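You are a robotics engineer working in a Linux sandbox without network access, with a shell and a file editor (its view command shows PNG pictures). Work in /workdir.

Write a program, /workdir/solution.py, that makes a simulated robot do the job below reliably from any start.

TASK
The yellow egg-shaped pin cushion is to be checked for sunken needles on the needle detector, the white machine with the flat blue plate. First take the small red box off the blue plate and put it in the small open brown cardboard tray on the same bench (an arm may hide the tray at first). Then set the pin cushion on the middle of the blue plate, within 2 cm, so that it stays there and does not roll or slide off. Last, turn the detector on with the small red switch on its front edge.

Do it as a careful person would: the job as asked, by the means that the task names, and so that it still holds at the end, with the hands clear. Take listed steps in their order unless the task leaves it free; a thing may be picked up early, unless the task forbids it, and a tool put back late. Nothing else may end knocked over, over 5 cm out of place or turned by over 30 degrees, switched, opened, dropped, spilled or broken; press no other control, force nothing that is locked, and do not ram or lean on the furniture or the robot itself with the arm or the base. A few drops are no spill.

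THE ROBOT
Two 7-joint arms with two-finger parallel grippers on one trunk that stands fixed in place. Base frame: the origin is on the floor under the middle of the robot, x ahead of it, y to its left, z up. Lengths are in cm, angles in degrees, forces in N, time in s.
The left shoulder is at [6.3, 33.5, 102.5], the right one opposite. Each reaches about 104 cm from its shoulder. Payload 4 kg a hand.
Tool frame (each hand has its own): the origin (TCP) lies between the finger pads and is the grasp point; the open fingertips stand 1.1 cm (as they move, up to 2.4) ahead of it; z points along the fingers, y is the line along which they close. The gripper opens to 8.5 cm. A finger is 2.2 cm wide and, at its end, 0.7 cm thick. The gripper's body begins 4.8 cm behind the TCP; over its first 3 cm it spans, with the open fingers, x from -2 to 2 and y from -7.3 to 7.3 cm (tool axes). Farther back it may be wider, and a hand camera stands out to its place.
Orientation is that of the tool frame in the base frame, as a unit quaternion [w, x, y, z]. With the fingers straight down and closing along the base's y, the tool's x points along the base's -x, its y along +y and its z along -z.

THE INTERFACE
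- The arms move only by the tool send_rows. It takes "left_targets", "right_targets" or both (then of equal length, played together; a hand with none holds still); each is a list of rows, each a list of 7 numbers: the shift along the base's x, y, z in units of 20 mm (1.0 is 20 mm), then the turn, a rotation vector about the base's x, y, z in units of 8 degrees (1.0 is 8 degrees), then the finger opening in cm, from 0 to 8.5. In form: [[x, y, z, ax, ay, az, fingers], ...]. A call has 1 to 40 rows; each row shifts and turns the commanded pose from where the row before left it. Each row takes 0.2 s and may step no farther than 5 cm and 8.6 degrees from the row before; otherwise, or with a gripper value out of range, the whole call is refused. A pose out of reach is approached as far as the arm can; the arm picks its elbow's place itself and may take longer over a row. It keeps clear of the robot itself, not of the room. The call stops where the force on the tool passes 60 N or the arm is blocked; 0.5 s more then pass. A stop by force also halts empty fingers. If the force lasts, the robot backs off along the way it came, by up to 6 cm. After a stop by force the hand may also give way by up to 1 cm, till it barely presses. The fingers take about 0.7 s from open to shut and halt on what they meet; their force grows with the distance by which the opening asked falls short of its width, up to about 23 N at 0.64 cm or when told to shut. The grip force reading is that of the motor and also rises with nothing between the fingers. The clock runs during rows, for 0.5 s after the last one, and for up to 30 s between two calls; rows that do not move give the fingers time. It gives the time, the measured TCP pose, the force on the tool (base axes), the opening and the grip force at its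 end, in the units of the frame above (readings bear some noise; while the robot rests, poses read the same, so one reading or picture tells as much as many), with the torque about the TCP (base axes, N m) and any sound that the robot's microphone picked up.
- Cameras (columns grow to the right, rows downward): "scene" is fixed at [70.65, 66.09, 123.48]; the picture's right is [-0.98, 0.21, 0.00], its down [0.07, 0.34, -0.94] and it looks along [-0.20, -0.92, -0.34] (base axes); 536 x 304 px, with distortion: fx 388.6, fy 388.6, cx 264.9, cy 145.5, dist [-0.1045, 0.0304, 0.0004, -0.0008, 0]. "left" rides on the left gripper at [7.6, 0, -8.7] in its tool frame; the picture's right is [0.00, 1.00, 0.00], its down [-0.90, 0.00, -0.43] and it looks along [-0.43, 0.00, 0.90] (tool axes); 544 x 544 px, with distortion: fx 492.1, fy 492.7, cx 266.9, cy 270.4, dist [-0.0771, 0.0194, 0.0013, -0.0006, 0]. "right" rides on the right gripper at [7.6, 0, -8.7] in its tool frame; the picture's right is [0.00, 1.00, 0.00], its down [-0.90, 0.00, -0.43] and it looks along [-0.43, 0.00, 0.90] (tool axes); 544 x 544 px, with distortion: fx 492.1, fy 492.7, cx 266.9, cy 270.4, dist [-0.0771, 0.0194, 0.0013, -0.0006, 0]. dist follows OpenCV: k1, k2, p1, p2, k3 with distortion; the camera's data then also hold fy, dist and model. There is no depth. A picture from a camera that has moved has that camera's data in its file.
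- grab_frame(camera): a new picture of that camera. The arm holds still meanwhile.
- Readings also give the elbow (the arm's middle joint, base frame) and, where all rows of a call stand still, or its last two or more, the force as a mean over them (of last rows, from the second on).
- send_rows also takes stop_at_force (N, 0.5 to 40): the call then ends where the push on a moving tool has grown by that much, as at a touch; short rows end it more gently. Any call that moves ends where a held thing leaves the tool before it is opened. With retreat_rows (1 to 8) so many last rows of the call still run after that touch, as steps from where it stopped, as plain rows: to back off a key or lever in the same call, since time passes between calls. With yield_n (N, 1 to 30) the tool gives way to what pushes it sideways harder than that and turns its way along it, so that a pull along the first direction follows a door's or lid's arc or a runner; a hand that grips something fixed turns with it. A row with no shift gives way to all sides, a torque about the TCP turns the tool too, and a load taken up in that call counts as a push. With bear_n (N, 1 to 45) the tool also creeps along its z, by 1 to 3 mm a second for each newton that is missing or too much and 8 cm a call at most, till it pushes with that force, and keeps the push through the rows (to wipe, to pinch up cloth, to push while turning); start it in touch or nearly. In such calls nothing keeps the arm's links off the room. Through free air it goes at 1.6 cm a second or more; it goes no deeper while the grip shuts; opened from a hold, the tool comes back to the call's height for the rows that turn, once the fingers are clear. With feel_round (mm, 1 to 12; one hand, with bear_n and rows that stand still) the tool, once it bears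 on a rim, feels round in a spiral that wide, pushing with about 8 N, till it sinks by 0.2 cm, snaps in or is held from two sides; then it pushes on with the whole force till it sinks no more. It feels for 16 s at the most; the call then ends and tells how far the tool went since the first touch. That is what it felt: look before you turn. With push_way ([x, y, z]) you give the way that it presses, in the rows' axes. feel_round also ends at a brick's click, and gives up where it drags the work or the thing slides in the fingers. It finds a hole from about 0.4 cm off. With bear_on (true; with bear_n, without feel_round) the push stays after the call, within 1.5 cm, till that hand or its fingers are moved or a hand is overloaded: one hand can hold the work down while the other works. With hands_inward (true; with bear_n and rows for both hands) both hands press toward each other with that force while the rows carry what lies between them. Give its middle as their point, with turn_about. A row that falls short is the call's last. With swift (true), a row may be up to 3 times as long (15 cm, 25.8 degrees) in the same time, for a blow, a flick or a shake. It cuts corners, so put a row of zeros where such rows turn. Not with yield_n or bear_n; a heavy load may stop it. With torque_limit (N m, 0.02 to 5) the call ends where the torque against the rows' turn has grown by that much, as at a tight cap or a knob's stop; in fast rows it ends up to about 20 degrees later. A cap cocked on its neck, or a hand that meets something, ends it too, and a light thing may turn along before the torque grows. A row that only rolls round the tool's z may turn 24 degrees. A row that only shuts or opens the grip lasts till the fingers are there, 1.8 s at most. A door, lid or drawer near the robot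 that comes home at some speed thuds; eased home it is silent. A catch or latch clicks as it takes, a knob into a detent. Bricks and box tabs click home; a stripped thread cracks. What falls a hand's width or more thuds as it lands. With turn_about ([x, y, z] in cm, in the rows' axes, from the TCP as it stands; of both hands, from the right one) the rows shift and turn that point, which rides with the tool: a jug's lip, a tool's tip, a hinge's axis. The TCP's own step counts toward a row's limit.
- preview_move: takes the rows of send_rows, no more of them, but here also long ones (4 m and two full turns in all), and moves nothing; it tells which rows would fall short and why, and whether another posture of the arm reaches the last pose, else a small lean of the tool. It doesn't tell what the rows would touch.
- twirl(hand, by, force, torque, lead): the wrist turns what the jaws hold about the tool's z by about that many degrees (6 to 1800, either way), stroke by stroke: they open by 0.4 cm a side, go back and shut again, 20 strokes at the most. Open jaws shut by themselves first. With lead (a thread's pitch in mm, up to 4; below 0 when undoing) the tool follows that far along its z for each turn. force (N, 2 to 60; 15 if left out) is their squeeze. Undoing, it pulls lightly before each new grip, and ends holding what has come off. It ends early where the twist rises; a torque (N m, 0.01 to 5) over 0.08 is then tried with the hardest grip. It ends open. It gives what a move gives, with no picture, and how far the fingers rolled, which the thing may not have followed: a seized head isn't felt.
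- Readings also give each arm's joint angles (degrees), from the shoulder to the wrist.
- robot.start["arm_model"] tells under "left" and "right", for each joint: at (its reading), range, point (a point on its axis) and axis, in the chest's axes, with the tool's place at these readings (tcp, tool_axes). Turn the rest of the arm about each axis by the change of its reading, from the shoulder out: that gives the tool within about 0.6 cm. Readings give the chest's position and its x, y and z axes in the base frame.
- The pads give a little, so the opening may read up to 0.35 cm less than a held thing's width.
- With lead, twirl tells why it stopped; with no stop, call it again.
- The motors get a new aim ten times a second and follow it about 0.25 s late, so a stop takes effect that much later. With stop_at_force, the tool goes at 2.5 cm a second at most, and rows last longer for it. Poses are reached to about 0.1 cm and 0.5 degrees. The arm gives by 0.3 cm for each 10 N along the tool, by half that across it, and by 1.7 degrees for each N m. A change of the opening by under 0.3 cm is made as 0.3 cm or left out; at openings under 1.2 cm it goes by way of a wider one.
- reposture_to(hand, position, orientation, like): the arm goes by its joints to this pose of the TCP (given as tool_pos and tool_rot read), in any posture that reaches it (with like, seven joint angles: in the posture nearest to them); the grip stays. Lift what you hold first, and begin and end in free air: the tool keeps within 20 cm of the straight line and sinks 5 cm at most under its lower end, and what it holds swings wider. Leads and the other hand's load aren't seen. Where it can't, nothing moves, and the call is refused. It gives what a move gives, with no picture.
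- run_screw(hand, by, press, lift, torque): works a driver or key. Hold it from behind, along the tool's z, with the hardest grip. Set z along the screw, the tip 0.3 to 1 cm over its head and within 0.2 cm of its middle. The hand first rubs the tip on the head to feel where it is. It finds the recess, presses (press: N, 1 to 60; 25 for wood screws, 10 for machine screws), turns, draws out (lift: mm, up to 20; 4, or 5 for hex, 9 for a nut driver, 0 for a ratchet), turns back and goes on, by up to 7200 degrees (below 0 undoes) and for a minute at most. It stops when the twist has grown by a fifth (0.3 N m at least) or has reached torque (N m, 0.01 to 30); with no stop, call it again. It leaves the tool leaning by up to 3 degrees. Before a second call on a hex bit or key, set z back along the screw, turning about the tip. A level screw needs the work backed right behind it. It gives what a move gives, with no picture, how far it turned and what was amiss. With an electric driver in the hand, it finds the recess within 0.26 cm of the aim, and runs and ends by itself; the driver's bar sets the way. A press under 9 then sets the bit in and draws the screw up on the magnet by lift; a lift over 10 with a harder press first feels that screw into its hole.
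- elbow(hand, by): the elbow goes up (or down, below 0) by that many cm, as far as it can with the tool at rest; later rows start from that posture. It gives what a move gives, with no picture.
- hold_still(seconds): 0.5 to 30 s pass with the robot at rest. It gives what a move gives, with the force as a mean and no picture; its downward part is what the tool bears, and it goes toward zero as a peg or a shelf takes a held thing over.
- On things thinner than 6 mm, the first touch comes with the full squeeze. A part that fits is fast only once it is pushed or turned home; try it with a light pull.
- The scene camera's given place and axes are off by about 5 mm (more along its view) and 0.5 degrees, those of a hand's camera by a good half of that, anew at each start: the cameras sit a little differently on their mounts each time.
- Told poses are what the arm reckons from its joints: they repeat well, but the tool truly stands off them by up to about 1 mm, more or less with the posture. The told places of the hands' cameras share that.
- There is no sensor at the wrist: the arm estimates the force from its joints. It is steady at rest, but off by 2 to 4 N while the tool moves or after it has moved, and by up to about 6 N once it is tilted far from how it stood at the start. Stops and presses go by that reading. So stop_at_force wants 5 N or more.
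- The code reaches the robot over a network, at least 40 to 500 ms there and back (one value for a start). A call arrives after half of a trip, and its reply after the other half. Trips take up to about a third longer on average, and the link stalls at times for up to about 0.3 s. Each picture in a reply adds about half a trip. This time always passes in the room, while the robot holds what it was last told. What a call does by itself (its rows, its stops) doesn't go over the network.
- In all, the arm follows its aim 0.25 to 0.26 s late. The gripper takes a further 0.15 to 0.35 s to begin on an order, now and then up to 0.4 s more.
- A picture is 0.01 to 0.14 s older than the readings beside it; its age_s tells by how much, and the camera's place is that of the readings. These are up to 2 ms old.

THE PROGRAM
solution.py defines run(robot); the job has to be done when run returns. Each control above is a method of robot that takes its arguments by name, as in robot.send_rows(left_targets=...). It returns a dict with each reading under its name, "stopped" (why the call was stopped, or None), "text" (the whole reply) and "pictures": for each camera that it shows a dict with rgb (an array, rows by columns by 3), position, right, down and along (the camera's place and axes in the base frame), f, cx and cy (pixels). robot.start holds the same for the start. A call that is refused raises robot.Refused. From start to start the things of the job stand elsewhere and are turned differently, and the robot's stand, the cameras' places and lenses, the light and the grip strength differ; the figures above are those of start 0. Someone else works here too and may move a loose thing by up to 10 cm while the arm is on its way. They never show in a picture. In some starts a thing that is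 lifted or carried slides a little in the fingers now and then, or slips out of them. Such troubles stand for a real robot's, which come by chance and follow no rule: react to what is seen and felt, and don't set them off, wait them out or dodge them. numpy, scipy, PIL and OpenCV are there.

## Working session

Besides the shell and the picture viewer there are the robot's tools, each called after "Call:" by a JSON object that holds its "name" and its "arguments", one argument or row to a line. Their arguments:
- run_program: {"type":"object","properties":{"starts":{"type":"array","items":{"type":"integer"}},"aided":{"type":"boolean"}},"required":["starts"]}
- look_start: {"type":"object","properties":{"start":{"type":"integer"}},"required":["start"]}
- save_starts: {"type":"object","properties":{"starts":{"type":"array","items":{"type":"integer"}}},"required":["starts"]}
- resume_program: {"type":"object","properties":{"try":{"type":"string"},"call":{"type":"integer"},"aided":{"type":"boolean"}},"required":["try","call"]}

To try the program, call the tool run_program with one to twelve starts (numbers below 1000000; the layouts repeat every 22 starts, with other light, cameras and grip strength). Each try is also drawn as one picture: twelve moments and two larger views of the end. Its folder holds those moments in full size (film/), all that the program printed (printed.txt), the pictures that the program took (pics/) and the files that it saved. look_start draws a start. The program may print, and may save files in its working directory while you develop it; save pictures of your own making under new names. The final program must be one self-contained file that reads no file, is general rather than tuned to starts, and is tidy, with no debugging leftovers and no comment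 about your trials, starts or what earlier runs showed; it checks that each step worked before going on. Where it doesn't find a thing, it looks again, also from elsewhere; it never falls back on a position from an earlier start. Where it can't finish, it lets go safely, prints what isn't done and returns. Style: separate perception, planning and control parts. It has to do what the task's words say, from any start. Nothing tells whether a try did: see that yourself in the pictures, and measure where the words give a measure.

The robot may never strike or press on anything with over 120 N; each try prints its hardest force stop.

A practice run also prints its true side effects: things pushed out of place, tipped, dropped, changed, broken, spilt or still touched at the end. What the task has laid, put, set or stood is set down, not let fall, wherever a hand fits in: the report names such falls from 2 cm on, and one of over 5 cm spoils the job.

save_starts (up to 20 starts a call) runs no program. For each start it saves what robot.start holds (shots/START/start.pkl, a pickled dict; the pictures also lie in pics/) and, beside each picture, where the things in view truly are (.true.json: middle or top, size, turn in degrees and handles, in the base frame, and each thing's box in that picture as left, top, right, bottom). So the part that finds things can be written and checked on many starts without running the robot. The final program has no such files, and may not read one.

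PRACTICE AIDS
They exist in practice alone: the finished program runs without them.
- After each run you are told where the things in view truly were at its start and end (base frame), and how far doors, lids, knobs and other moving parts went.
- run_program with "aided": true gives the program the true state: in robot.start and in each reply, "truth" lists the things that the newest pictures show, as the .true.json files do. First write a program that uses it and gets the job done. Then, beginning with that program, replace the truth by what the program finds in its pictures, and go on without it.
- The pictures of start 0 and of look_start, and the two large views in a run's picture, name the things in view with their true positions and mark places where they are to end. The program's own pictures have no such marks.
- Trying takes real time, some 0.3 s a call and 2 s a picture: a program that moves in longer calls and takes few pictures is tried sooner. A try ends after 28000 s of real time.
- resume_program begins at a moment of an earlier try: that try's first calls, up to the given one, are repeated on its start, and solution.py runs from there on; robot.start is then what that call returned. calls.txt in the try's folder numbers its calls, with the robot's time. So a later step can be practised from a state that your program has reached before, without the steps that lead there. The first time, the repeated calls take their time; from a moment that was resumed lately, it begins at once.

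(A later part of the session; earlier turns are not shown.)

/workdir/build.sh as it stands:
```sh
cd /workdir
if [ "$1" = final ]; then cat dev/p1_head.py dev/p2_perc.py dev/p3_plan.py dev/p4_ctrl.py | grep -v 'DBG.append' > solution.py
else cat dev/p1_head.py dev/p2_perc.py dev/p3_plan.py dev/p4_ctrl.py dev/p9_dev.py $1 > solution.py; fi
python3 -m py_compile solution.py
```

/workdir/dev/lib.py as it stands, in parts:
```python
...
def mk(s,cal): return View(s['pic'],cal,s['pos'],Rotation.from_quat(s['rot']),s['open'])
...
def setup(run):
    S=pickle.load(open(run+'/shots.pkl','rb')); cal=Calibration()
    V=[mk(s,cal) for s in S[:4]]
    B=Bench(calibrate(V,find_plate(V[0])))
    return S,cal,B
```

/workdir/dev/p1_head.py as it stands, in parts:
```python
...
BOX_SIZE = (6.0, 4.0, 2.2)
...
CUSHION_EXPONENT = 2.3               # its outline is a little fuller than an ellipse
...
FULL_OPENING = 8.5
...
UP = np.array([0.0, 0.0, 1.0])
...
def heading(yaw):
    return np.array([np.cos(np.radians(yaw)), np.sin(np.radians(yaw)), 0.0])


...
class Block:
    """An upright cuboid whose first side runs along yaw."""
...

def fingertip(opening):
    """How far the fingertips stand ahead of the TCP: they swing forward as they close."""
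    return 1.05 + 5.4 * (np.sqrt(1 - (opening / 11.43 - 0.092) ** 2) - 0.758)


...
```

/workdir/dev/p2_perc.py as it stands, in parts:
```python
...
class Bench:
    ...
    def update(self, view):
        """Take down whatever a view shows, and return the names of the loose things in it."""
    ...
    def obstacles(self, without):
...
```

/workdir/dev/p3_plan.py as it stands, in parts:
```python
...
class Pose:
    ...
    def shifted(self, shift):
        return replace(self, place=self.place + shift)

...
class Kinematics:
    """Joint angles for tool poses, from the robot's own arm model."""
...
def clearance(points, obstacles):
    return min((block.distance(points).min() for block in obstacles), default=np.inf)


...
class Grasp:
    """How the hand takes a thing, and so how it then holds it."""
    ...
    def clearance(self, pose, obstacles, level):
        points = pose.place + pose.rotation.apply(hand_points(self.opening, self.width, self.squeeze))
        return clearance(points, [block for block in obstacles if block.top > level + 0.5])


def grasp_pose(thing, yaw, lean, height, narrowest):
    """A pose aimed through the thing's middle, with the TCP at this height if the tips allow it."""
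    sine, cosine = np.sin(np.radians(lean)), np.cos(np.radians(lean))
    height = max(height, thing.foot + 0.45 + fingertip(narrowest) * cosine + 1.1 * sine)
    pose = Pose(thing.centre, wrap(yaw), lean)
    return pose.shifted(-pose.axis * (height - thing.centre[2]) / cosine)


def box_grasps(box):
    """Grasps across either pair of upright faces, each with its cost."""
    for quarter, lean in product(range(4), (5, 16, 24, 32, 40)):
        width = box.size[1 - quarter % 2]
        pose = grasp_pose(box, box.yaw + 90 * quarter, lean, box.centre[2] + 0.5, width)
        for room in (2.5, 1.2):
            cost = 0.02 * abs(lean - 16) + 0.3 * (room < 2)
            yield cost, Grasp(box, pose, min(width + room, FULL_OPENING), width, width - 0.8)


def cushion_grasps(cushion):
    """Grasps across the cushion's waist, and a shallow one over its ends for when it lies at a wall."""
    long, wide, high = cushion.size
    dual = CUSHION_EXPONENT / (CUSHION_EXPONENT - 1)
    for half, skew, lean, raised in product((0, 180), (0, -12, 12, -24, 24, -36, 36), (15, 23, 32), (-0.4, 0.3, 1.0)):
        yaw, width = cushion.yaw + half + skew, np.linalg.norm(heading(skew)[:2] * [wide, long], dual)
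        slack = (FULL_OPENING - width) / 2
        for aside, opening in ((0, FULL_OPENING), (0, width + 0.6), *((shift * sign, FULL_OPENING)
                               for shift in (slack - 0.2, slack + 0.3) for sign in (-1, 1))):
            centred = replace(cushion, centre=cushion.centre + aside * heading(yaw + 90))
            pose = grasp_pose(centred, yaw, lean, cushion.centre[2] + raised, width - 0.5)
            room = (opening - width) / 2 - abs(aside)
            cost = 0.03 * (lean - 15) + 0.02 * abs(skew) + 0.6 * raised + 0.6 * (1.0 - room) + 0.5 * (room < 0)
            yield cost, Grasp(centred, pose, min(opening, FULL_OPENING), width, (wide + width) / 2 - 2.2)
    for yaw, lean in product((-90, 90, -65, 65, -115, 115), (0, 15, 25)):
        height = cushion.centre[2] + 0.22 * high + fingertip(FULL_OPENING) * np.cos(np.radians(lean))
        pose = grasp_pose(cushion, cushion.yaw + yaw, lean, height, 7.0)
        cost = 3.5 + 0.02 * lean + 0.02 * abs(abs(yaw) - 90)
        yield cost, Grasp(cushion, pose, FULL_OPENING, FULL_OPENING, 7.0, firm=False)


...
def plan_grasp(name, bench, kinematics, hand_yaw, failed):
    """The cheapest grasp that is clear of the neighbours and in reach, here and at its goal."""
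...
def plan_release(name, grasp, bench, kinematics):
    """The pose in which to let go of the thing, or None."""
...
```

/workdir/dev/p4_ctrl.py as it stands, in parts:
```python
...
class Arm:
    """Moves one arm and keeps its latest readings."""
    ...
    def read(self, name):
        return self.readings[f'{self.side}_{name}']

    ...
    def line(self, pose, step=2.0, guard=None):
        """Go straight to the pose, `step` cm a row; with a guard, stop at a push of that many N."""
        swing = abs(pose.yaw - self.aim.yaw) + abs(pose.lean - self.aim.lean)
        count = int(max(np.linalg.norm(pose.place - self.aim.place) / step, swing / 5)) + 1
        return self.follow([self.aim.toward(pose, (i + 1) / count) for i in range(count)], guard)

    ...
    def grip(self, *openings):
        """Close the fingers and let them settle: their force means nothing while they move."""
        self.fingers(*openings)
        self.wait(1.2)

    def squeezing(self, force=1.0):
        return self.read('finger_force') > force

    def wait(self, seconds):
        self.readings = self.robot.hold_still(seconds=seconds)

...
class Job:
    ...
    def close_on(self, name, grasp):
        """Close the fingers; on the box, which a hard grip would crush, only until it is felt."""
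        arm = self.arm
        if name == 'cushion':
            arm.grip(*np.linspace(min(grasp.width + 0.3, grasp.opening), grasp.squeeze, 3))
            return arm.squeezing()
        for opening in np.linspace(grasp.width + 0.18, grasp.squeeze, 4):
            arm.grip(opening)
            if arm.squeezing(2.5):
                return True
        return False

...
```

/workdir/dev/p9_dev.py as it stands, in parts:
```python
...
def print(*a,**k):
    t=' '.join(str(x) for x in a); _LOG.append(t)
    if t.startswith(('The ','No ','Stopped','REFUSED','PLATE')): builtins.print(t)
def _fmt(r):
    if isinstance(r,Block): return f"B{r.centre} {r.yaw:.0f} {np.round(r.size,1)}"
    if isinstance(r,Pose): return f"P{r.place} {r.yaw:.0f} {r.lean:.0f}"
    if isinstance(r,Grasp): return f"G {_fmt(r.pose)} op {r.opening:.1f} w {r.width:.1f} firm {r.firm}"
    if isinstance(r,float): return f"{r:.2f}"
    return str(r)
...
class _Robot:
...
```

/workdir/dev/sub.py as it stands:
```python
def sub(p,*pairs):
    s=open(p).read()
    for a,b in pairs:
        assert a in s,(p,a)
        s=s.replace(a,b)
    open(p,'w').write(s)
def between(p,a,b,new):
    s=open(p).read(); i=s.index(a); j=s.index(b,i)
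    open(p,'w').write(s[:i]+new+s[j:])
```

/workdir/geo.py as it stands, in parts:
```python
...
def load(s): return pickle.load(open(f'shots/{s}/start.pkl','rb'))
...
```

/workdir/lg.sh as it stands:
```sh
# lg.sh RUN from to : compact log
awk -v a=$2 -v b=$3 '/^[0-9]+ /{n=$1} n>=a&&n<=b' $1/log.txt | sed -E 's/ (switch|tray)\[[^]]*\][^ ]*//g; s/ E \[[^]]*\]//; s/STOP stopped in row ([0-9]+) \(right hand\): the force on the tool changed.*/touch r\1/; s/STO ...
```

```bash
cd /workdir && cat dev/p2_perc.py
```

```text
# ======================================================================================
# Perception
# ======================================================================================

class Calibration:
    """What the hand camera's data leave out: its true seat on the mount and its colour cast."""

    def __init__(self):
        self.mount = np.zeros(6)     # shift and rotation vector, in the camera's axes
        self.cast = np.zeros(3)      # log of the colour that white takes on


class View:
    """One undistorted picture of the hand camera, with the hand's own fingers masked out."""

    def __init__(self, picture, calibration, tool_pos, tool_rot, opening):
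        self.calibration = calibration
        self.focal = np.array([picture['f'], picture.get('fy', picture['f'])])
        self.middle = np.array([picture['cx'], picture['cy']])
        matrix = np.eye(3)
        matrix[[0, 1], [0, 1]], matrix[:2, 2] = self.focal, self.middle
        rgb = cv2.undistort(np.ascontiguousarray(picture['rgb']), matrix,
                            np.array(picture.get('dist', np.zeros(5)), float))
        self.log_rgb = np.log(cv2.GaussianBlur(rgb.astype(np.float32), (0, 0), 0.9) + 4)
        self.told_place = np.array(picture['position'], float)
        self.told_axes = Rotation.from_matrix(
            np.array([picture['right'], picture['down'], picture['along']]).T)
        self.hidden = np.ones(rgb.shape[:2], bool)
        self.hidden[3:-3, 3:-3] = False
        for a, b in hand_parts(opening):
            self.hide(tool_pos + tool_rot.apply((a + b) / 2 + CUBE * (np.abs(b - a) + 0.5)))

    def pose(self):
        mount = self.calibration.mount
        return (self.told_place + self.told_axes.apply(mount[:3]),
                (self.told_axes * Rotation.from_rotvec(mount[3:], degrees=True)).as_matrix())

    def project(self, points):
        place, axes = self.pose()
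        local = (points - place) @ axes
        return local[..., :2] / np.maximum(local[..., 2:], 1.0) * self.focal + self.middle

    def rays(self, pixels):
        place, axes = self.pose()
        flat = (np.asarray(pixels, float) - self.middle) / self.focal
        return place, flat @ axes[:, :2].T + axes[:, 2]

    def on_level(self, pixels, height):
        place, rays = self.rays(pixels)
        return place + rays * (height - place[2]) / np.minimum(rays[..., 2:], -1e-3)

    def pixel_size(self, point):
        place, axes = self.pose()
        return max(float((point - place) @ axes[:, 2]), 1.0) / self.focal[0]

    def region(self, points):
        """Mask of the convex body that these points span."""
        mask = np.zeros(self.hidden.shape, np.uint8)
        cv2.fillConvexPoly(mask, cv2.convexHull(np.rint(self.project(points)).astype(np.int32)), 1)
        return mask > 0

    def hide(self, points):
        self.hidden |= self.region(points)

    def colour(self, name):
        """Mask of one colour, judged by channel ratios so that brightness does not matter."""
        red, green, blue = np.moveaxis(self.log_rgb - self.calibration.cast, 2, 0)
        redness, warmth = red - green, green - blue
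        mask = {
            'blue': lambda: (blue - red > 0.28) & (warmth < -0.1),
            'red': lambda: (redness > 0.5) & (redness - warmth > 0.4),
            'yellow': lambda: (warmth - redness > 0.36) & (warmth > 0.55) & (redness > 0.04),
            'orange': lambda: (redness > 0.31) & (warmth > 0.3) & (np.abs(warmth - redness) < 0.3),
            'brown': lambda: (redness > 0.08) & (redness < 0.33) & (warmth > 0.12) & (warmth < 0.6),
            'grey': lambda: (np.abs(redness) < 0.13) & (np.abs(warmth) < 0.15),
        }[name]()
        return mask & ~self.hidden

    def ground_plan(self, layers, origin, cell, cells, height):
        """Picture layers resampled on a level square grid: columns along x, rows along y."""
        x, y = np.meshgrid(np.arange(cells) * cell + origin[0], np.arange(cells) * cell + origin[1])
        pixels = self.project(np.dstack([x, y, np.full_like(x, height)])).astype(np.float32)
        return [cv2.remap(layer.astype(np.float32), pixels[..., 0], pixels[..., 1], cv2.INTER_LINEAR)
                for layer in layers]


def grown(mask, pixels):
    kernel = cv2.getStructuringElement(cv2.MORPH_ELLIPSE, (2 * pixels + 1,) * 2)
    return cv2.dilate(mask.astype(np.uint8), kernel) > 0


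def blobs(mask, min_pixels, bridge=0, most=6):
    """The largest connected parts of a mask; gaps of up to twice `bridge` pixels do not part them."""
    count, labels = cv2.connectedComponents(grown(mask, bridge).astype(np.uint8))
    areas = np.bincount(labels[mask], minlength=count)
    return [(labels == i) & mask for i in np.argsort(-areas)[:most] if areas[i] >= min_pixels]


def outline(mask):
    contours, _ = cv2.findContours(mask.astype(np.uint8), cv2.RETR_EXTERNAL, cv2.CHAIN_APPROX_NONE)
    return np.vstack(contours).reshape(-1, 2)


def bounding_block(points, foot, height):
    """The smallest upright block round these points, its longer side first."""
    (x, y), (a, b), angle = cv2.minAreaRect(points[:, :2].astype(np.float32))
    return Block(np.array([x, y, foot + height / 2]), angle if a >= b else angle + 90,
                 (max(a, b), min(a, b), height))


# ---- the plate, which also serves to calibrate the camera ------------------------------

def plate_edge(view):
    """Pixels where the largest blue area meets its white frame, and the frame's colour."""
    found = blobs(view.colour('blue'), 8000, most=1)
    if not found:
        return None
    pixels = outline(found[0])
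    area = view.region(view.on_level(pixels, view.pose()[0][2] - 30))
    brightness = view.log_rgb.mean(axis=2)
    frame = grown(area, 6) & ~grown(area, 3) & ~grown(view.hidden, 3)
    frame &= brightness > np.median(brightness[found[0]]) + 0.3
    keep = (grown(frame, 5) & ~grown(view.hidden, 4))[pixels[:, 1], pixels[:, 0]]
    if keep.sum() < 300:
        return None
    white = np.median(view.log_rgb[frame], axis=0)
    return pixels[keep][::4], white - white.mean()


def edge_misfit(view, pixels, plate):
    """How far the outer side of each edge pixel lies from the plate's rim, in cm."""
    local = plate.local(view.on_level(pixels, plate.centre[2]))[:, :2]
    return (np.abs(local) - np.array(plate.size[:2]) / 2).max(axis=1) + 0.6 * view.pixel_size(plate.centre)


def plate_block(pose):
    return Block(np.array(pose[:3]), float(pose[3]), (*PLATE_SIZE, 0.0))


def find_plate(view):
    """The plate from one view, its distance taken from its size; its yaw points away from the robot."""
    edge = plate_edge(view)
    if edge is None:
        return None
    pixels, camera = edge[0], view.pose()[0]
    rough = bounding_block(view.on_level(pixels, camera[2] - 30), camera[2] - 30, 0.0)
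    fits = []
    for side, quarter in product((0, 1), (0, 90)):
        centre = camera + (rough.centre - camera) * PLATE_SIZE[side] / max(rough.size[side], 1.0)
        fits.append(least_squares(lambda pose: edge_misfit(view, pixels, plate_block(pose)),
                                  [*centre, rough.yaw + quarter], loss='soft_l1', f_scale=0.2))
    best = min(fits, key=lambda fit: fit.cost)
    plate = plate_block([*best.x[:3], wrap(best.x[3], 180)])
    reached = plate.local(view.on_level(pixels, plate.centre[2]))[:, :2] / PLATE_SIZE
    sides_seen = np.sum(np.concatenate([(reached > 0.48).sum(0), (reached < -0.48).sum(0)]) > 15)
    return plate if sides_seen >= 3 and np.percentile(np.abs(best.fun), 75) < 0.4 else None


def calibrate(views, plate):
    """Fit the plate's pose and the camera's seat to several views together. Returns the plate."""
    edges = [(view, edge) for view in views if (edge := plate_edge(view))]
    calibration = views[0].calibration
    calibration.cast = np.mean([edge[1] for _, edge in edges], axis=0)

    def misfit(values):
        calibration.mount = values[4:]
        seen = [edge_misfit(view, edge[0], plate_block(values)) for view, edge in edges]
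        return np.concatenate([*seen, values[4:7] * 0.4, values[7:] * 0.4])

    fit = least_squares(misfit, [*plate.centre, plate.yaw, *calibration.mount],
                        loss='soft_l1', f_scale=0.15)
    calibration.mount = fit.x[4:]
    return plate_block(fit.x)


# ---- box and cushion: a model's silhouette fitted to a patch of colour -----------------

class Silhouette:
    """A patch described by how far it reaches in each of a fan of directions."""
    DIRECTIONS = np.array([heading(angle)[:2] for angle in range(0, 360, 10)])

    def __init__(self, view, mask):
        self.view = view
        self.pixels = outline(mask)
        reach = self.pixels @ self.DIRECTIONS.T
        self.reach = reach.max(axis=0) + 0.5
        at_cover = grown(view.hidden, 2)[self.pixels[:, 1], self.pixels[:, 0]]
        self.cut_off = np.any((reach > self.reach - 1.5) & at_cover[:, None], axis=0)

    def misfit(self, points):
        """How far a body overreaches the patch, in cm; it may where the patch is cut off."""
        excess = (self.view.project(points) @ self.DIRECTIONS.T).max(axis=0) - self.reach
        excess[self.cut_off] = np.minimum(excess[self.cut_off], 0)
        return excess * self.view.pixel_size(points.mean(axis=0))


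def fit_resting(silhouette, shape, level, extra=()):
    """Fit place and yaw of shape(*extra), a cloud of points, resting on this level."""
    def placed(values):
        points = turn('z', values[2]).apply(shape(*values[3:]))
        return points + [values[0], values[1], level - points[:, 2].min()]

    height = np.ptp(shape(*extra)[:, 2])
    rough = bounding_block(silhouette.view.on_level(silhouette.pixels, level + 0.7 * height), 0, 0)
    fit = least_squares(lambda values: silhouette.misfit(placed(values)),
                        [*rough.centre[:2], rough.yaw, *extra], loss='soft_l1', f_scale=0.1,
                        x_scale=[1, 1, 15] + [30] * len(extra), max_nfev=40)
    size = tuple(np.ptp(shape(*fit.x[3:]), axis=0))
    block = Block(np.array([*fit.x[:2], level + size[2] / 2]), float(fit.x[2]), size)
    return float(np.abs(fit.fun[~silhouette.cut_off]).mean()), block


def best_resting(view, masks, shapes, bench):
    """The best fit among patches, shapes and the levels that the bench and its things offer."""
    best, least = None, 0.3
    for mask in masks:
        silhouette = Silhouette(view, mask)
        if silhouette.cut_off.mean() > 0.45:
            continue
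        for (shape, extra, handicap), level in product(shapes, bench.levels()):
            error, block = fit_resting(silhouette, shape, level, extra)
            support = bench.level_at(block.centre)
            if 0.01 < abs(support - level) < 1.0:
                error, block = fit_resting(silhouette, shape, support, extra)
            error += handicap + 0.1 * (abs(support - block.foot) > 1.0)
            if error < least:
                best, least = block, error
    return best


def find_box(view, bench):
    red = view.colour('red')
    pixel = view.pixel_size(view.on_level(view.middle, bench.plate.top))
    labels = [label for label in blobs(view.colour('grey'), 0.5 / pixel ** 2, most=30)
              if label.sum() * pixel ** 2 < 22]
    masks = []
    for patch in blobs(red, 0.6 / pixel ** 2, bridge=round(0.3 / pixel), most=4):
        around = grown(patch, 4)
        touching = [label for label in labels if np.any(label & around)]
        masks += [patch, np.any([patch, *touching], axis=0)] if touching else [patch]
    masks = [mask for mask in masks if cv2.contourArea(cv2.convexHull(outline(mask))) * pixel ** 2 > 6]
    long, wide, thick = BOX_SIZE
    attitudes = [((long, wide, thick), 0.0), ((long, thick, wide), 0.02), ((wide, thick, long), 0.04)]
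    shapes = [(lambda size=size: CUBE * size, (), handicap) for size, handicap in attitudes]
    return best_resting(view, masks, shapes, bench)


def cushion_surface(count=700):
    height = np.linspace(-1, 1, count)
    angle = np.arange(count) * np.pi * (3 - np.sqrt(5))
    ring = np.sqrt(1 - height ** 2)
    points = np.column_stack([ring * np.cos(angle), ring * np.sin(angle), height])
    points /= np.linalg.norm(points, CUSHION_EXPONENT, axis=1, keepdims=True)
    return points * CUSHION_SIZE / 2


CUSHION_SURFACE = cushion_surface()


def find_cushion(view, bench):
    """The cushion, lying flat or rolled part of the way onto its side."""
    pixel = view.pixel_size(view.on_level(view.middle, bench.plate.top))
    solid = grown(~grown(~view.colour('yellow'), 2), 2)
    shapes = [(lambda: CUSHION_SURFACE, (), 0.0),
              (lambda roll: turn('x', roll).apply(CUSHION_SURFACE), (60.0,), 0.03)]
    return best_resting(view, blobs(solid, 12 / pixel ** 2, most=3), shapes, bench)


def agreement(view, colour, points):
    """Overlap (0 to 1) between the patch of a colour and a body that is expected there."""
    expected = view.region(points) & ~view.hidden
    patches = [patch for patch in blobs(view.colour(colour), 200, bridge=3) if np.any(patch & expected)]
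    if not patches:
        return 0.0
    seen = np.zeros(expected.shape, np.uint8)
    cv2.fillConvexPoly(seen, cv2.convexHull(outline(np.any(patches, axis=0))), 1)
    seen = (seen > 0) & ~view.hidden
    return float(np.sum(seen & expected) / np.sum(seen | expected))


# ---- tray, neighbouring machine and switch ---------------------------------------------

def tray_scores(view, middle, cells, yaws, sides):
    """For each yaw: a frame at `middle`, a grid of offsets in it, and how well the tray fits at each."""
    cell, rim = 0.2, middle[2] + TRAY_SIZE[2] / 2
    sigma = 0.08 / view.pixel_size(np.array([*middle[:2], rim]))
    layers = view.ground_plan(
        [cv2.GaussianBlur(view.log_rgb.mean(axis=2), (0, 0), sigma), ~grown(view.hidden, 6),
         view.colour('brown') | view.colour('red')], middle[:2] - cell * cells / 2, cell, cells, rim)
    half = np.rint((np.array(TRAY_SIZE[:2]) - 0.4) / 2 / cell).astype(int)
    offsets = (np.indices((cells, cells))[::-1] - cells / 2) * cell
    for yaw in yaws:
        matrix = cv2.getRotationMatrix2D((cells / 2, cells / 2), float(yaw), 1.0)
        turned = (cv2.warpAffine(layer, matrix, (cells, cells)) for layer in layers)
        yield Block(middle, float(yaw), TRAY_SIZE), offsets, rim_score(*turned, half, sides)


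def find_tray(view, bench):
    """The tray: a brown rectangle with four sharp edges at the height of its rim."""
    middle = view.on_level(view.middle, bench.level + TRAY_SIZE[2]) - TRAY_SIZE[2] / 2 * UP
    best, most = None, 0.55
    for frame, offsets, score in tray_scores(view, middle, 340, range(0, 180, 3), sides=4):
        if score.max() > most:
            most = score.max()
            best = replace(frame, centre=frame.point(*offsets.reshape(2, -1)[:, score.argmax()]))
    DBG.append(most)
    return best


def shows_tray(view, tray):
    """Whether a close view, which may leave out a side, still shows the tray in this place."""
    DBG.append([max(score[np.hypot(*offsets) < 0.7].max() for _, offsets, score in tray_scores(view, tray.centre, 150, tray.yaw + np.array([-2, 0, 2]), sides=3))])
    return any(score[np.hypot(*offsets) < 0.7].max() > 0.68 for _, offsets, score in
               tray_scores(view, tray.centre, 150, tray.yaw + np.array([-2, 0, 2]), sides=3))


def rim_score(light, seen, brown, half, sides):
    """For each cell, how much an unturned rectangle round it looks like the tray (0 to 1)."""
    def mean(layer, size):
        return cv2.blur(layer, tuple(int(n) for n in size), borderType=cv2.BORDER_CONSTANT)

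    sharpness, shown = [], []
    for axis in (0, 1):
        step = np.abs(np.roll(light, 1, axis) - np.roll(light, -1, axis))
        across = np.array([1, 0] if axis == 0 else [0, 1])
        edge = cv2.dilate(np.clip((step - 0.04) / 0.2, 0, 1) * (seen > 0.99),
                          np.ones(1 + 2 * across, np.uint8))
        side = 1 + 2 * across * half
        visible = mean(seen, side)
        strength = mean(cv2.blur(edge, tuple(int(n) for n in 3 - 2 * across)), side)
        for shift in (half[1 - axis], -half[1 - axis]):
            sharpness.append(np.roll(strength / np.maximum(visible, 0.2), shift, axis))
            shown.append(np.roll(visible, shift, axis) > (0.5 if sides == 4 else 0.2))
    sharpness, shown = np.array(sharpness), np.array(shown)
    count = shown.sum(axis=0)
    average = (sharpness * shown).sum(axis=0) / np.maximum(count, 1)
    weakest = np.where(shown, sharpness, 1).min(axis=0)
    brownness = mean(brown, 2 * half - 3) / np.maximum(mean(seen, 2 * half - 3), 0.1)
    return (count >= sides) * (average + weakest) / 2 * np.clip((brownness - 0.4) / 0.35, 0, 1)


def find_winder(view, bench):
    """The orange machine beside the detector, as far as it shows; it is only an obstacle."""
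    pixel = view.pixel_size(view.on_level(view.middle, bench.plate.top))
    for patch in blobs(grown(~grown(~view.colour('orange'), 3), 3), 100 / pixel ** 2, bridge=4, most=2):
        points = view.on_level(outline(patch), bench.level + WINDER_HEIGHT - 1.0)
        block = bounding_block(points, bench.level, WINDER_HEIGHT)
        if not (bench.tray and bench.tray.covers(block.centre)):
            return block
    return None


def cap_pixel(view, plate):
    """Where a view shows the switch's red cap, which stands out before the detector's front edge."""
    strip = Block(plate.point(-PLATE_SIZE[0] / 2 - 3.0, 0, -PIVOT_DEPTH), plate.yaw, (3.5, PLATE_SIZE[1], 4.0))
    pixel = view.pixel_size(strip.centre)
    for patch in blobs(view.colour('red'), 0.7 / pixel ** 2, most=10):
        middle = np.argwhere(patch).mean(axis=0)[::-1]
        whole = not np.any(grown(patch, 2) & view.hidden)
        if whole and patch.sum() * pixel ** 2 < 4.5 and strip.covers(view.on_level(middle, strip.centre[2])):
            return middle
    return None


def find_switch(views, plate):
    """The middle of the switch's cap and whether the lever is up; None unless the views agree.

    The lever rests either up or down, and only at the right height do the views' rays meet.
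    The place is taken from the last view, which should be the one from straight above.
    """
    sightings = [(view, pixel) for view in views if (pixel := cap_pixel(view, plate)) is not None]
    if len(sightings) < 2:
        return None
    options = []
    for is_on in (False, True):
        rise = LEVER_LENGTH * np.sin(np.radians(LEVER_SWING if is_on else -LEVER_SWING))
        places = np.array([view.on_level(pixel, plate.top - PIVOT_DEPTH + rise) for view, pixel in sightings])
        options.append((np.linalg.norm(np.ptp(places, axis=0)), places[-1], is_on))
    (apart, cap, is_on), (otherwise, *_) = sorted(options, key=lambda option: option[0])
    DBG.append((apart,otherwise))
    return (cap, is_on) if apart < 0.8 and otherwise > apart + 0.2 else None


FINDERS = {'tray': find_tray, 'box': find_box, 'cushion': find_cushion}


class Bench:
    """What is known of the bench and the things on it."""

    def __init__(self, plate):
        self.level = plate.top - PLATE_HEIGHT
        self.tray = self.winder = self.box = self.cushion = None
        self.place_detector(plate)

    def place_detector(self, plate):
        self.plate = plate
        self.goal = plate.point(PLATE_COVERED / 2, 0)
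        self.detector = Block(plate.point(5.5, 0, -PLATE_HEIGHT / 2), plate.yaw, (44.0, 28.0, PLATE_HEIGHT))
        self.display = Block(plate.point(23.0, 0, 3.6), plate.yaw, (9.5, 28.0, 7.2))

    def update(self, view):
        """Take down whatever a view shows, and return the names of the loose things in it."""
        plate = find_plate(view)
        if plate and abs(plate.top - self.plate.top) < 0.6 and flat_distance(plate.centre, self.plate.centre) > 0.8:
            self.place_detector(replace(plate, centre=np.array([*plate.centre[:2], self.plate.top])))
            DBG.append(print('PLATE MOVED',plate))
        seen = set()
        for name, finder in FINDERS.items():
            if thing := finder(view, self):
                setattr(self, name, thing)
                seen.add(name)
        winder = find_winder(view, self)
        if winder and (not self.winder or np.prod(winder.size) > np.prod(self.winder.size)):
            self.winder = winder
        return seen

    def levels(self):
        return self.level, self.plate.top

    def level_at(self, point):
        """Height of the surface that carries a thing at this place."""
        if self.detector.covers(point):
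            return self.plate.top
        if self.tray and self.tray.covers(point):
            return self.level + TRAY_FLOOR
        if self.winder and self.winder.covers(point):
            return self.plate.top
        return self.level

    def obstacles(self, without):
        blocks = [self.detector, self.display, self.winder]
        blocks += [getattr(self, name) for name in ('box', 'cushion') if name != without]
        if self.tray:
            long, wide, high = self.tray.size
            for sign in (-1, 1):
                blocks += [Block(self.tray.point(sign * (long / 2 - 0.2), 0), self.tray.yaw, (TRAY_WALL, wide, high)),
                           Block(self.tray.point(0, sign * (wide / 2 - 0.2)), self.tray.yaw, (long, TRAY_WALL, high))]
        return [block for block in blocks if block]
```

```bash
cd /workdir && bash lg.sh runs/021_start19 16 50; cat dev/x_recatch.py; cat dev/x_lift.py
```

```text
16 repo 56.3 [73.3, -39.91, 95.53] F [0.3, -0.4, 1.7] op 8.52 0.1 
17 PIC7 box[73.5, -40.0, 84.1]-90.0/0 cushion[59.0, -18.0, 80.7]-90.0/0
 box B[ 73.72 -40.01 84.2 ] 89 [6. 4. 2.2] 
 plan_grasp G P[ 73.32 -40. 85.61] -1 16 op 8.5 w 6.0 firm True 
18 send 58.1 [73.3, -40.1, 95.73] F [0.5, 0.3, 1.3] op 8.52 0.0 
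19 send 63.0 [73.33, -40.09, 85.65] F [1.9, -0.2, -0.6] op 8.52 0.0 
20 PIC8 box[73.5, -40.0, 84.1]-90.0/0 cushion[59.0, -18.0, 80.7]-90.0/0
 agreement 0.91 
21 send 65.2 [73.32, -40.08, 85.66] F [1.9, -0.3, -0.5] op 6.24 0.0 
22 hold 67.2 [73.32, -40.08, 85.66] F [1.8, -0.3, -0.5] op 6.24 0.0 
23 send 68.8 [73.31, -40.09, 85.72] F [1.1, -0.1, 1.1] op 5.88 26.9 
24 hold 70.8 [73.3, -40.08, 85.66] F [0.9, 0.3, -1.2] op 6.0 1.9 
25 send 72.4 [73.3, -40.07, 85.68] F [0.8, 0.3, -0.7] op 5.97 11.9 
26 hold 74.4 [73.3, -40.07, 85.68] F [1.0, 0.3, -0.5] op 5.97 11.4 
27 send 76.2 [73.37, -40.02, 88.99] F [2.5, 1.1, -2.0] op 5.97 12.1 
28 send 81.7 [60.87, -1.69, 88.88] F [1.2, -0.7, -1.0] op 5.92 11.6 
29 PIC9 box[61.1, -1.7, 86.5]-90.0/6 cushion[59.0, -18.0, 80.7]-90.0/0
 shows_tray True [(0.94)]
30 send 85.5 [60.89, -1.72, 82.73] F [2.0, 0.8, 1.5] op 5.92 11.8 
31 send 88.1 [60.96, -1.64, 81.93] F [1.3, -0.7, 0.2] op 5.92 12.2 touch r9
32 send 90.1 [60.94, -1.64, 81.85] F [1.9, 0.5, 0.5] op 5.92 11.4 touch r5
33 send 91.2 [60.84, -1.67, 81.86] F [2.7, 0.5, 0.4] op 5.92 11.5 
34 hold 93.2 [60.85, -1.67, 81.85] F [2.6, 0.6, 0.4] op 5.92 11.7 
35 send 95.8 [60.86, -1.7, 81.87] F [2.9, -0.2, -0.2] op 8.52 0.1 
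36 send 98.0 [60.89, -1.62, 91.93] F [-0.1, 1.1, -1.0] op 8.52 0.0 
37 repo 99.7 [57.46, -1.64, 102.47] F [0.9, 0.7, -2.4] op 8.52 0.1 
38 PIC10 box[61.1, -1.6, 79.4]-90.0/0 cushion[59.0, -18.0, 80.7]-90.0/0
 box B[61.25 -1.54 79.5 ] 91 [6. 4. 2.2] 
Done: put the red box in the tray.
39 repo 103.1 [55.4, -17.85, 102.66] F [2.0, 0.3, -0.9] op 8.52 0.0 
40 PIC11 box[61.1, -1.6, 79.4]-90.0/0 cushion[59.0, -18.0, 80.7]-90.0/0
 cushion B[ 59.21 -17.92 80.85] 179 [9. 7. 5.5] 
 plan_grasp G P[ 59.13 -17.92 81.15] -1 15 op 8.5 w 7.0 firm True 
41 repo 108.4 [59.18, -17.91, 91.15] F [0.6, 0.2, 0.7] op 8.52 0.0 
42 PIC12 box[61.1, -1.6, 79.4]-90.0/0 cushion[59.0, -18.0, 80.7]-90.0/0
 cushion B[ 59.21 -18. 80.85] -1 [9. 7. 5.5] 
 plan_grasp G P[ 59.31 -18. 80.48] -1 15 op 7.6 w 7.0 firm True 
43 send 112.7 [59.16, -17.88, 91.19] F [1.9, 0.9, -0.2] op 7.63 0.1 
44 send 113.7 [59.26, -18.01, 90.44] F [1.6, -0.6, -0.1] op 7.6 0.1 
45 send 118.5 [59.25, -18.01, 80.46] F [0.5, 0.5, -0.5] op 7.6 0.2 
46 PIC13 box[61.1, -1.6, 79.4]-90.0/0 cushion[59.0, -18.0, 80.7]-90.0/0
 agreement 0.98 
47 send 120.9 [59.33, -17.99, 80.84] F [0.9, -0.4, 4.5] op 5.29 10.7 
48 hold 122.9 [59.36, -17.98, 80.84] F [1.4, 0.1, 3.7] op 5.24 10.0 
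49 send 125.7 [59.27, -18.02, 88.03] F [0.3, 0.8, -0.2] op 5.2 9.1 
50 send 130.0 [73.67, -39.95, 88.02] F [-0.1, 2.4, 2.0] op 5.0 4.9 

def _run(robot):
    job=Job(robot); arm=job.arm
    arm.calibration.cast=np.array(CAST); arm.calibration.mount=np.array(MOUNT)
    B=job.bench=Bench(plate_block(PLATE))
    B.tray=Block(np.array([57.9,-2,80.4]),90,TRAY_SIZE); B.winder=Block(np.array([78.5,-2,80.9]),90,(28,16,5.8))
    B.cushion=Block(np.array([61.77,-17.56,80.63]),154,CUSHION_SIZE)
    job.held=Grasp(B.cushion,Pose(np.array([61.85,-17.62,80.23]),-38,15),7.8,7.2,4.9)
    arm.opening=4.9
    print('The held',job.still_held('cushion'))
    job.put_down(); job.withdraw()
    job.transfer('cushion')
CAST=[0.02354574203491211, 0.02684175968170166, -0.05038714408874512]
MOUNT=[-0.09926775309728125, 0.4655591138014725, -0.09082746057571951, 0.3616200743635781, 0.39549372935287985, 0.15329288818178186]
PLATE=[72.78845467759524, -40.09235815503579, 82.87605707812234, -0.40401536766965745]

def run(robot):
    r=_Robot(robot); arm=Arm(r,'right')
    builtins.print(list(robot.start.keys()))
    arm.fingers(7.3,6.15,5.0); arm.look()
    for i in range(7):
        arm.line(arm.aim.shifted(1.2*UP),step=0.8); arm.look()
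    builtins.print('\n'.join(re.sub(r' (box|tray|switch)\[[^]]*\]\S*','',x)[:150] for x in _LOG))
import re
```

```bash
cd /workdir && cat > dev/x_grip.py <<'EOF'

def run(robot):
    r=_Robot(robot); arm=Arm(r,'right')
    builtins.print('start', arm.read('opening'), arm.read('finger_force'))
    arm.opening=5.85
    arm.wait(1.0)
    arm.line(arm.aim.shifted(3.3*UP),step=0.8)
    arm.wait(1.0)
    builtins.print('\n'.join(x[:170] for x in _LOG))
EOF
bash build.sh dev/x_grip.py
```

```text
(no output)
```

Call:
{"name": "resume_program", "arguments": {
  "try": "020_start19",
  "call": 24
}}

```text
start 19: the program ran to its end; ended at 76 s after 3 calls; force stops 0; side effects: hook box is still touched; picture: runs/022_start19/film.png
truly, at the start (base frame, cm): hook box middle [73.5, -40.0, 84.1], turned -90.0 degrees; bits tray top [61.1, -1.8, 78.5], turned -91.0 degrees; pin cushion middle [59.0, -18.0, 80.7], turned -90.0 degrees; needle detector plate top [73.5, -40.0, 83.0], turned -90.0 degrees; needle detector power switch middle [54.9, -50.0, 80.1], turned to -0.0 degrees (shut 0.0, open 50.0); jacket on a hanger middle [22.7, -72.1, 109.1], turned -92.0 degrees; bagged skirt middle [64.0, -69.0, 79.6], turned -87.0 degrees; jacket on a hanger middle [14.6, -72.2, 109.1], turned -89.0 degrees; skirt on a hanger middle [8.6, -72.1, 112.9], turned -90.0 degrees; bits tray middle [61.1, -1.8, 80.5], turned -91.0 degrees; work ticket middle [51.5, -28.0, 78.1], its own corners [[49.5, -24.2, 78.0], [48.5, -31.1, 78.0], [53.5, -31.8, 78.0], [54.5, -24.9, 78.0]], 100% lying open; empty spool middle [56.0, 13.0, 79.2], turned -90.0 degrees; skirt on a hanger middle [2.7, -72.0, 112.9], turned -88.0 degrees
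truly, at the end (base frame, cm): hook box middle [73.5, -40.0, 84.6], turned -90.0 degrees; bits tray top [61.1, -1.8, 78.5], turned -91.0 degrees; pin cushion middle [59.0, -18.0, 80.7], turned -90.0 degrees; needle detector plate top [73.5, -40.0, 83.0], turned -90.0 degrees; needle detector middle [78.5, -40.0, 84.2], turned -90.0 degrees; work ticket middle [51.5, -28.0, 78.1], its own corners [[49.5, -24.2, 78.0], [48.5, -31.1, 78.0], [53.5, -31.8, 78.0], [54.5, -24.9, 78.0]], 100% lying open; take-up turntable middle [78.5, -11.0, 83.9], turned to 0.0 degrees (shut 0.0, open 360.0); ribbon winder zero key middle [70.7, -11.0, 81.0], slid to -0.0 (shut 0.0, open 0.4); bagged skirt middle [64.0, -69.0, 79.6], turned -87.0 degrees; trouser pack middle [93.0, -69.0, 79.8], turned -92.0 degrees; needle detector cord middle [105.2, -22.7, 80.5]; ribbon winder middle [78.5, -2.0, 82.7], turned -90.0 degrees; ribbon winder crank middle [81.8, -2.0, 90.5], turned to 0.0 degrees (shut 0.0, open 360.0); sixth row fourth notion drawer middle [98.7, -33.7, 117.0], slid to 0.0 (shut 0.0, open 12.8); bits tray middle [61.1, -1.8, 80.5], turned -91.0 degrees; sixth row fifth notion drawer middle [98.7, -47.5, 117.0], slid to 0.0 (shut 0.0, open 12.8)
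truly, parts that move: needle detector power switch turns from 0 (shut) to 50 (open) degrees: -0 at the start, -0 to -0 on the way, -0 at the end; ribbon winder zero key slides from 0 (shut) to 4 (open) mm: -0 at the start, -0 to -0 on the way, -0 at the end; take-up turntable turns from 0 (shut) to 360 (open) degrees: 0 at the start, 0 to 0 on the way, 0 at the end; sixth row fourth notion drawer slides from 0 (shut) to 128 (open) mm: 0 at the start, 0 to 0 on the way, 0 at the end; sixth row fifth notion drawer slides from 0 (shut) to 128 (open) mm: 0 at the start, 0 to 0 on the way, 0 at the end; sixth row third notion drawer slides from 0 (shut) to 128 (open) mm: 0 at the start, 0 to 0 on the way, 0 at the end; ribbon winder crank turns from 0 (shut) to 360 (open) degrees: 0 at the start, 0 to 0 on the way, 0 at the end; fifth row fourth notion drawer slides from 0 (shut) to 128 (open) mm: 0 at the start, 0 to 0 on the way, 0 at the end
start 6.0 3.8
1 hold 73.2 [73.34, -39.99, 85.69] F [1.0, 0.0, 0.5] op 6.0 3.5 E [ 38. -30. 129.]  
2 send 74.0 [73.36, -39.98, 86.19] F [-0.1, 0.3, -0.3] op 6.0 3.5 E [ 38. -30. 129.] STOP stopped in row 1 (right hand): the held thing left the tool; the commanded pose 
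3 hold 75.8 [73.32, -39.98, 86.17] F [0.4, 0.1, -0.6] op 6.0 3.0 E [ 38. -30. 129.]
```

```bash
cd /workdir && for d in runs/016_* runs/017_* runs/015_*; do echo "== $d"; awk '/agreement/{c++} c==1&&/^[0-9]+ (send|hold)/{print; if(++n>=9) exit}' $d/log.txt | sed -E 's/ E \[[^]]*\]//; s/F \[[^]]*\]//; s/\[[^]]*, ([0-9.]+)\]/z\1/' | cut -c1-70 | awk '{printf "%s %s op%s f%s | ", $2,$4,$6,$7} END{print ""}'; done
```

```text
== runs/016_start2
send z95.57 op8.51 f0.0 | send z95.69 op8.51 f0.0 | send z85.63 op8.51 f0.1 | 
== runs/016_start22
send z85.6 op6.24 f0.1 | hold z85.6 op6.24 f0.1 | send z85.62 op5.96 f7.9 | hold z85.64 op5.96 f6.3 | send z88.56 op5.88 f0.0 | send z88.56 op5.88 f0.0 | hold z88.56 op5.88 f0.1 | send z88.56 op5.56 f0.1 | hold z88.56 op5.56 f0.0 | 
== runs/016_start27
send z85.8 op6.23 f0.1 | hold z85.8 op6.23 f0.0 | send z85.86 op5.89 f26.4 | hold z85.76 op6.0 f2.2 | send z85.78 op5.92 f14.0 | hold z85.78 op5.92 f14.1 | send z88.81 op5.92 f14.1 | send z88.77 op5.92 f14.3 | send z82.87 op5.92 f14.1 | 
== runs/016_start28
send z85.37 op6.24 f0.1 | hold z85.37 op6.24 f0.0 | send z85.38 op5.97 f2.8 | hold z85.28 op6.01 f2.0 | send z85.28 op5.93 f12.7 | hold z85.28 op5.93 f12.8 | send z88.28 op5.93 f12.8 | send z88.3 op5.93 f13.5 | send z82.41 op5.93 f12.7 | 
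== runs/016_start31
send z85.65 op6.24 f0.1 | hold z85.65 op6.24 f0.1 | send z85.65 op6.02 f1.7 | hold z85.65 op6.02 f1.9 | send z85.69 op5.89 f18.0 | hold z85.69 op5.89 f18.4 | send z88.96 op5.89 f18.8 | send z88.88 op5.89 f18.3 | send z82.64 op5.89 f19.0 | 
== runs/016_start4
send z85.62 op6.24 f0.1 | hold z85.63 op6.24 f0.0 | send z85.68 op5.88 f0.1 | hold z85.66 op5.95 f4.0 | send z86.3 op5.95 f4.0 | send z86.24 op5.95 f4.0 | hold z86.25 op5.95 f4.1 | send z88.67 op5.95 f3.9 | send z88.65 op5.95 f4.2 | 
== runs/017_start28
send z85.32 op6.2 f0.0 | hold z85.32 op6.2 f0.0 | send z85.34 op5.97 f8.9 | hold z85.3 op5.97 f2.3 | send z85.32 op5.93 f12.8 | hold z85.32 op5.93 f13.1 | send z88.31 op5.93 f12.2 | send z88.23 op5.93 f12.4 | send z82.38 op5.93 f12.7 | 
== runs/017_start29
send z85.52 op6.24 f0.0 | hold z85.52 op6.24 f0.2 | send z85.54 op5.95 f2.2 | hold z85.55 op6.01 f1.7 | send z85.57 op5.92 f10.6 | hold z85.57 op5.92 f11.2 | send z88.51 op5.92 f10.5 | send z88.52 op5.92 f11.0 | send z82.61 op5.92 f11.0 | 
== runs/017_start32
send z85.51 op6.24 f0.0 | hold z85.51 op6.24 f0.1 | send z85.54 op5.97 f10.9 | hold z85.56 op6.01 f2.1 | send z85.58 op5.93 f15.5 | hold z85.58 op5.93 f15.8 | send z88.57 op5.93 f15.5 | send z88.49 op5.93 f15.5 | send z82.63 op5.93 f15.8 | 
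== runs/017_start33
send z85.42 op6.24 f0.1 | hold z85.42 op6.24 f0.1 | send z85.45 op5.92 f19.9 | hold z85.47 op6.0 f2.3 | send z85.51 op5.92 f20.6 | hold z85.51 op5.92 f20.8 | send z87.9 op5.92 f20.6 | send z87.93 op5.92 f20.5 | send z82.5 op5.92 f20.5 | 
== runs/015_start22
send z85.55 op6.24 f0.1 | hold z85.55 op6.24 f0.1 | send z85.56 op5.96 f7.6 | hold z85.59 op5.96 f6.6 | send z88.64 op6.48 f2.2 | send z88.64 op5.88 f0.0 | 
== runs/015_start23
send z85.61 op6.2 f0.1 | hold z85.61 op6.2 f0.0 | send z85.66 op6.08 f0.1 | hold z85.59 op5.92 f0.0 | send z85.62 op5.8 f8.7 | hold z85.62 op5.8 f8.5 | send z88.95 op5.8 f9.1 | send z88.85 op5.8 f8.7 | send z82.66 op5.8 f9.2 | 
== runs/015_start26
send z95.6 op8.5 f0.1 | send z95.56 op8.5 f0.0 | send z85.54 op8.5 f0.1 | 
== runs/015_start31
send z85.58 op6.24 f0.0 | hold z85.58 op6.24 f0.2 | send z85.61 op5.89 f25.7 | hold z85.56 op5.79 f0.0 | send z85.58 op5.7 f5.8 | hold z85.57 op5.7 f5.6 | send z88.96 op5.7 f5.9 | send z88.86 op5.7 f5.7 | send z82.63 op5.7 f5.8 | 
```

```bash
cd /workdir && cat dev/sub.py && cat > /tmp/e1.py <<'EOF'
import sys; sys.path.insert(0,'/workdir/dev')
from sub import sub, between
sub('dev/p4_ctrl.py',
("""        for opening in np.linspace(grasp.width + 0.18, grasp.squeeze, 4):
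            arm.grip(opening)
            if arm.squeezing(2.5):
""","""        for opening, enough in zip(np.linspace(grasp.width + 0.18, grasp.squeeze, 4), (9.0, 9.0, 5.0, 2.5)):
            arm.grip(opening)
            if arm.squeezing(enough):
"""),
('''on the box, which a hard grip would crush, only until it is felt."""''','''on the box, which a hard grip would crush, only until they hold it."""'''))
sub('dev/p1_head.py',
("""def fingertip(opening):""",'''class Egg(Block):
    """The rounded body of the cushion, within the block that bounds it."""

    def distance(self, points):
        local = self.local(points)
        local[:, 2] = np.maximum(local[:, 2], 0.01)
        scale = np.linalg.norm(2 * local / self.size, CUSHION_EXPONENT, axis=1)
        return np.linalg.norm(local, axis=1) * (1 - 1 / scale)


def fingertip(opening):'''))
sub('dev/p2_perc.py',
("""        blocks += [getattr(self, name) for name in ('box', 'cushion') if name != without]
""","""        if without != 'box':
            blocks.append(self.box)
        if without != 'cushion' and self.cushion:
            blocks.append(Egg(self.cushion.centre, self.cushion.yaw, self.cushion.size))
"""))
between('dev/p3_plan.py','def box_grasps(box):','def cushion_grasps(cushion):','''def box_grasps(box):
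    """Grasps across either pair of upright faces, each with its cost; off the middle for tight places."""
    for quarter, lean, shift, raised in product(range(4), (-8, 5, 16, 24, 32, 40), (0, -1, 1), (0.0, 0.7)):
        yaw, length, width = box.yaw + 90 * quarter, box.size[quarter % 2], box.size[1 - quarter % 2]
        aimed = replace(box, centre=box.centre + 0.2 * length * shift * heading(yaw))
        pose = grasp_pose(aimed, yaw, lean, box.centre[2] + 0.5, width).shifted(raised * UP)
        for room in (2.5, 1.2):
            cost = 0.02 * abs(lean - 16) + 0.3 * (room < 2) + 0.8 * abs(shift) + raised
            yield cost, Grasp(box, pose, min(width + room, FULL_OPENING), width, width - 0.8)


''')
sub('dev/p3_plan.py',("cosine + 1.1 * sine)","cosine + 1.1 * abs(sine))"))
EOF
python3 /tmp/e1.py && sed -n '/^def box_grasps/,/^def cushion_grasps/p' dev/p3_plan.py && bash build.sh && cat dev/t_plan.py dev/lib.py
```

```text
def sub(p,*pairs):
    s=open(p).read()
    for a,b in pairs:
        assert a in s,(p,a)
        s=s.replace(a,b)
    open(p,'w').write(s)
def between(p,a,b,new):
    s=open(p).read(); i=s.index(a); j=s.index(b,i)
    open(p,'w').write(s[:i]+new+s[j:])
def box_grasps(box):
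    """Grasps across either pair of upright faces, each with its cost; off the middle for tight places."""
    for quarter, lean, shift, raised in product(range(4), (-8, 5, 16, 24, 32, 40), (0, -1, 1), (0.0, 0.7)):
        yaw, length, width = box.yaw + 90 * quarter, box.size[quarter % 2], box.size[1 - quarter % 2]
        aimed = replace(box, centre=box.centre + 0.2 * length * shift * heading(yaw))
        pose = grasp_pose(aimed, yaw, lean, box.centre[2] + 0.5, width).shifted(raised * UP)
        for room in (2.5, 1.2):
            cost = 0.02 * abs(lean - 16) + 0.3 * (room < 2) + 0.8 * abs(shift) + raised
            yield cost, Grasp(box, pose, min(width + room, FULL_OPENING), width, width - 0.8)


def cushion_grasps(cushion):
from lib import *
from builtins import print
st=pickle.load(open('shots/0/start.pkl','rb'));K=Kinematics(st,'right')
B=Bench(plate_block([73,-40,83,0]));B.tray=Block(np.array([58,-2,80.5]),90,TRAY_SIZE);B.winder=Block(np.array([78.5,-2,80.9]),90,(28,16,5.8))
B.box=Block(np.array([58,-2,79.4]),90,BOX_SIZE)
for (x,y,yaw) in ((60,-18,0),(63,-20.3,0),(63,-21,0),(63,-21.5,0),(63,-22,0),(63,-22.5,0),(63,-22.3,20),(63,-21.8,45),(63,-21.5,90),(60,-14.1,0),(66.5,-15,80),(75,-20,0),(80,-21,90),(52.7,-32,90),(68,-20,60)):
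    B.cushion=Block(np.array([x,y,80.75]),yaw,CUSHION_SIZE);t=time.time()
    g=plan_grasp('cushion',B,K,0,[])
    if not g: print(x,y,yaw,None,time.time()-t);continue
    print(x,y,yaw,solution._fmt(g),'shift',g.thing.centre-B.cushion.centre,'gap %.2f'%g.clearance(g.pose,B.obstacles('cushion'),78),'->',solution._fmt(plan_release('cushion',g,B,K)),'%.1fs'%(time.time()-t))
import sys,pickle,time
sys.path.insert(0,'/workdir')
from solution import *
import solution
from builtins import print
def mk(s,cal): return View(s['pic'],cal,s['pos'],Rotation.from_quat(s['rot']),s['open'])
def th(s,n):
    for t in s['truth']:
        if t['name']==n and 'centre' in t: return t
def setup(run):
    S=pickle.load(open(run+'/shots.pkl','rb')); cal=Calibration()
    V=[mk(s,cal) for s in S[:4]]
    B=Bench(calibrate(V,find_plate(V[0])))
    return S,cal,B
```

```bash
cd /workdir && cat > dev/t_planbox.py <<'EOF'
from lib import *
from builtins import print
S,cal,B=setup('runs/021_start19')
for s in S[:8]: B.update(mk(s,cal))
print('winder',solution._fmt(B.winder),'tray',solution._fmt(B.tray),'cushion',solution._fmt(B.cushion))
st=pickle.load(open('shots/19/start.pkl','rb'));K=Kinematics(st,'right')
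for (x,y,z,yaw) in ((73.5,-40,84.1,90),(73.5,-40,84.1,30),(67.9,-21.2,79.1,74),(67.9,-21.2,79.1,0),(67.9,-21.2,79.1,40),(67.9,-23.7,79.1,0),(67.9,-22.8,79.1,90),(66,-18,79.1,90),(66,-13,79.1,20),(66,-11.5,79.1,0),(68,-15,79.1,90),(60,-23.8,79.1,0),(73,-21,79.1,0),(73,-21,79.1,90),(73,-23.8,79.1,0),(52,-25,79.1,50),(85,-40,84.1,90),(87,-40,84.1,90),(86,-40,84.1,0)):
    B.box=Block(np.array([x,y,z]),yaw,BOX_SIZE);t=time.time()
    g=plan_grasp('box',B,K,0,[])
    if not g: print(x,y,yaw,None,time.time()-t);continue
    print(x,y,yaw,solution._fmt(g),'gap %.2f'%g.clearance(g.pose,B.obstacles('box'),z-1.1),'->',solution._fmt(plan_release('box',g,B,K)),'%.1fs'%(time.time()-t))
EOF
ls shots | tr '\n' ' '; cd /workdir && python3 dev/t_planbox.py 2>&1 | tail -30
```

```text
0 1 10 11 2 3 4 5 6 7 8 9 winder B[77.96 -2.58 81.  ] 90 [28.7 14.8  5.8] tray B[61.19 -1.68 80.6 ] 90 [17. 13.  5.] cushion B[ 59.16 -17.89  80.85] 180 [9.  7.  5.5]
Traceback (most recent call last):
  File "/workdir/dev/t_planbox.py", line 6, in <module>
    st=pickle.load(open('shots/19/start.pkl','rb'));K=Kinematics(st,'right')
                   ~~~~^^^^^^^^^^^^^^^^^^^^^^^^^^^
FileNotFoundError: [Errno 2] No such file or directory: 'shots/19/start.pkl'
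```

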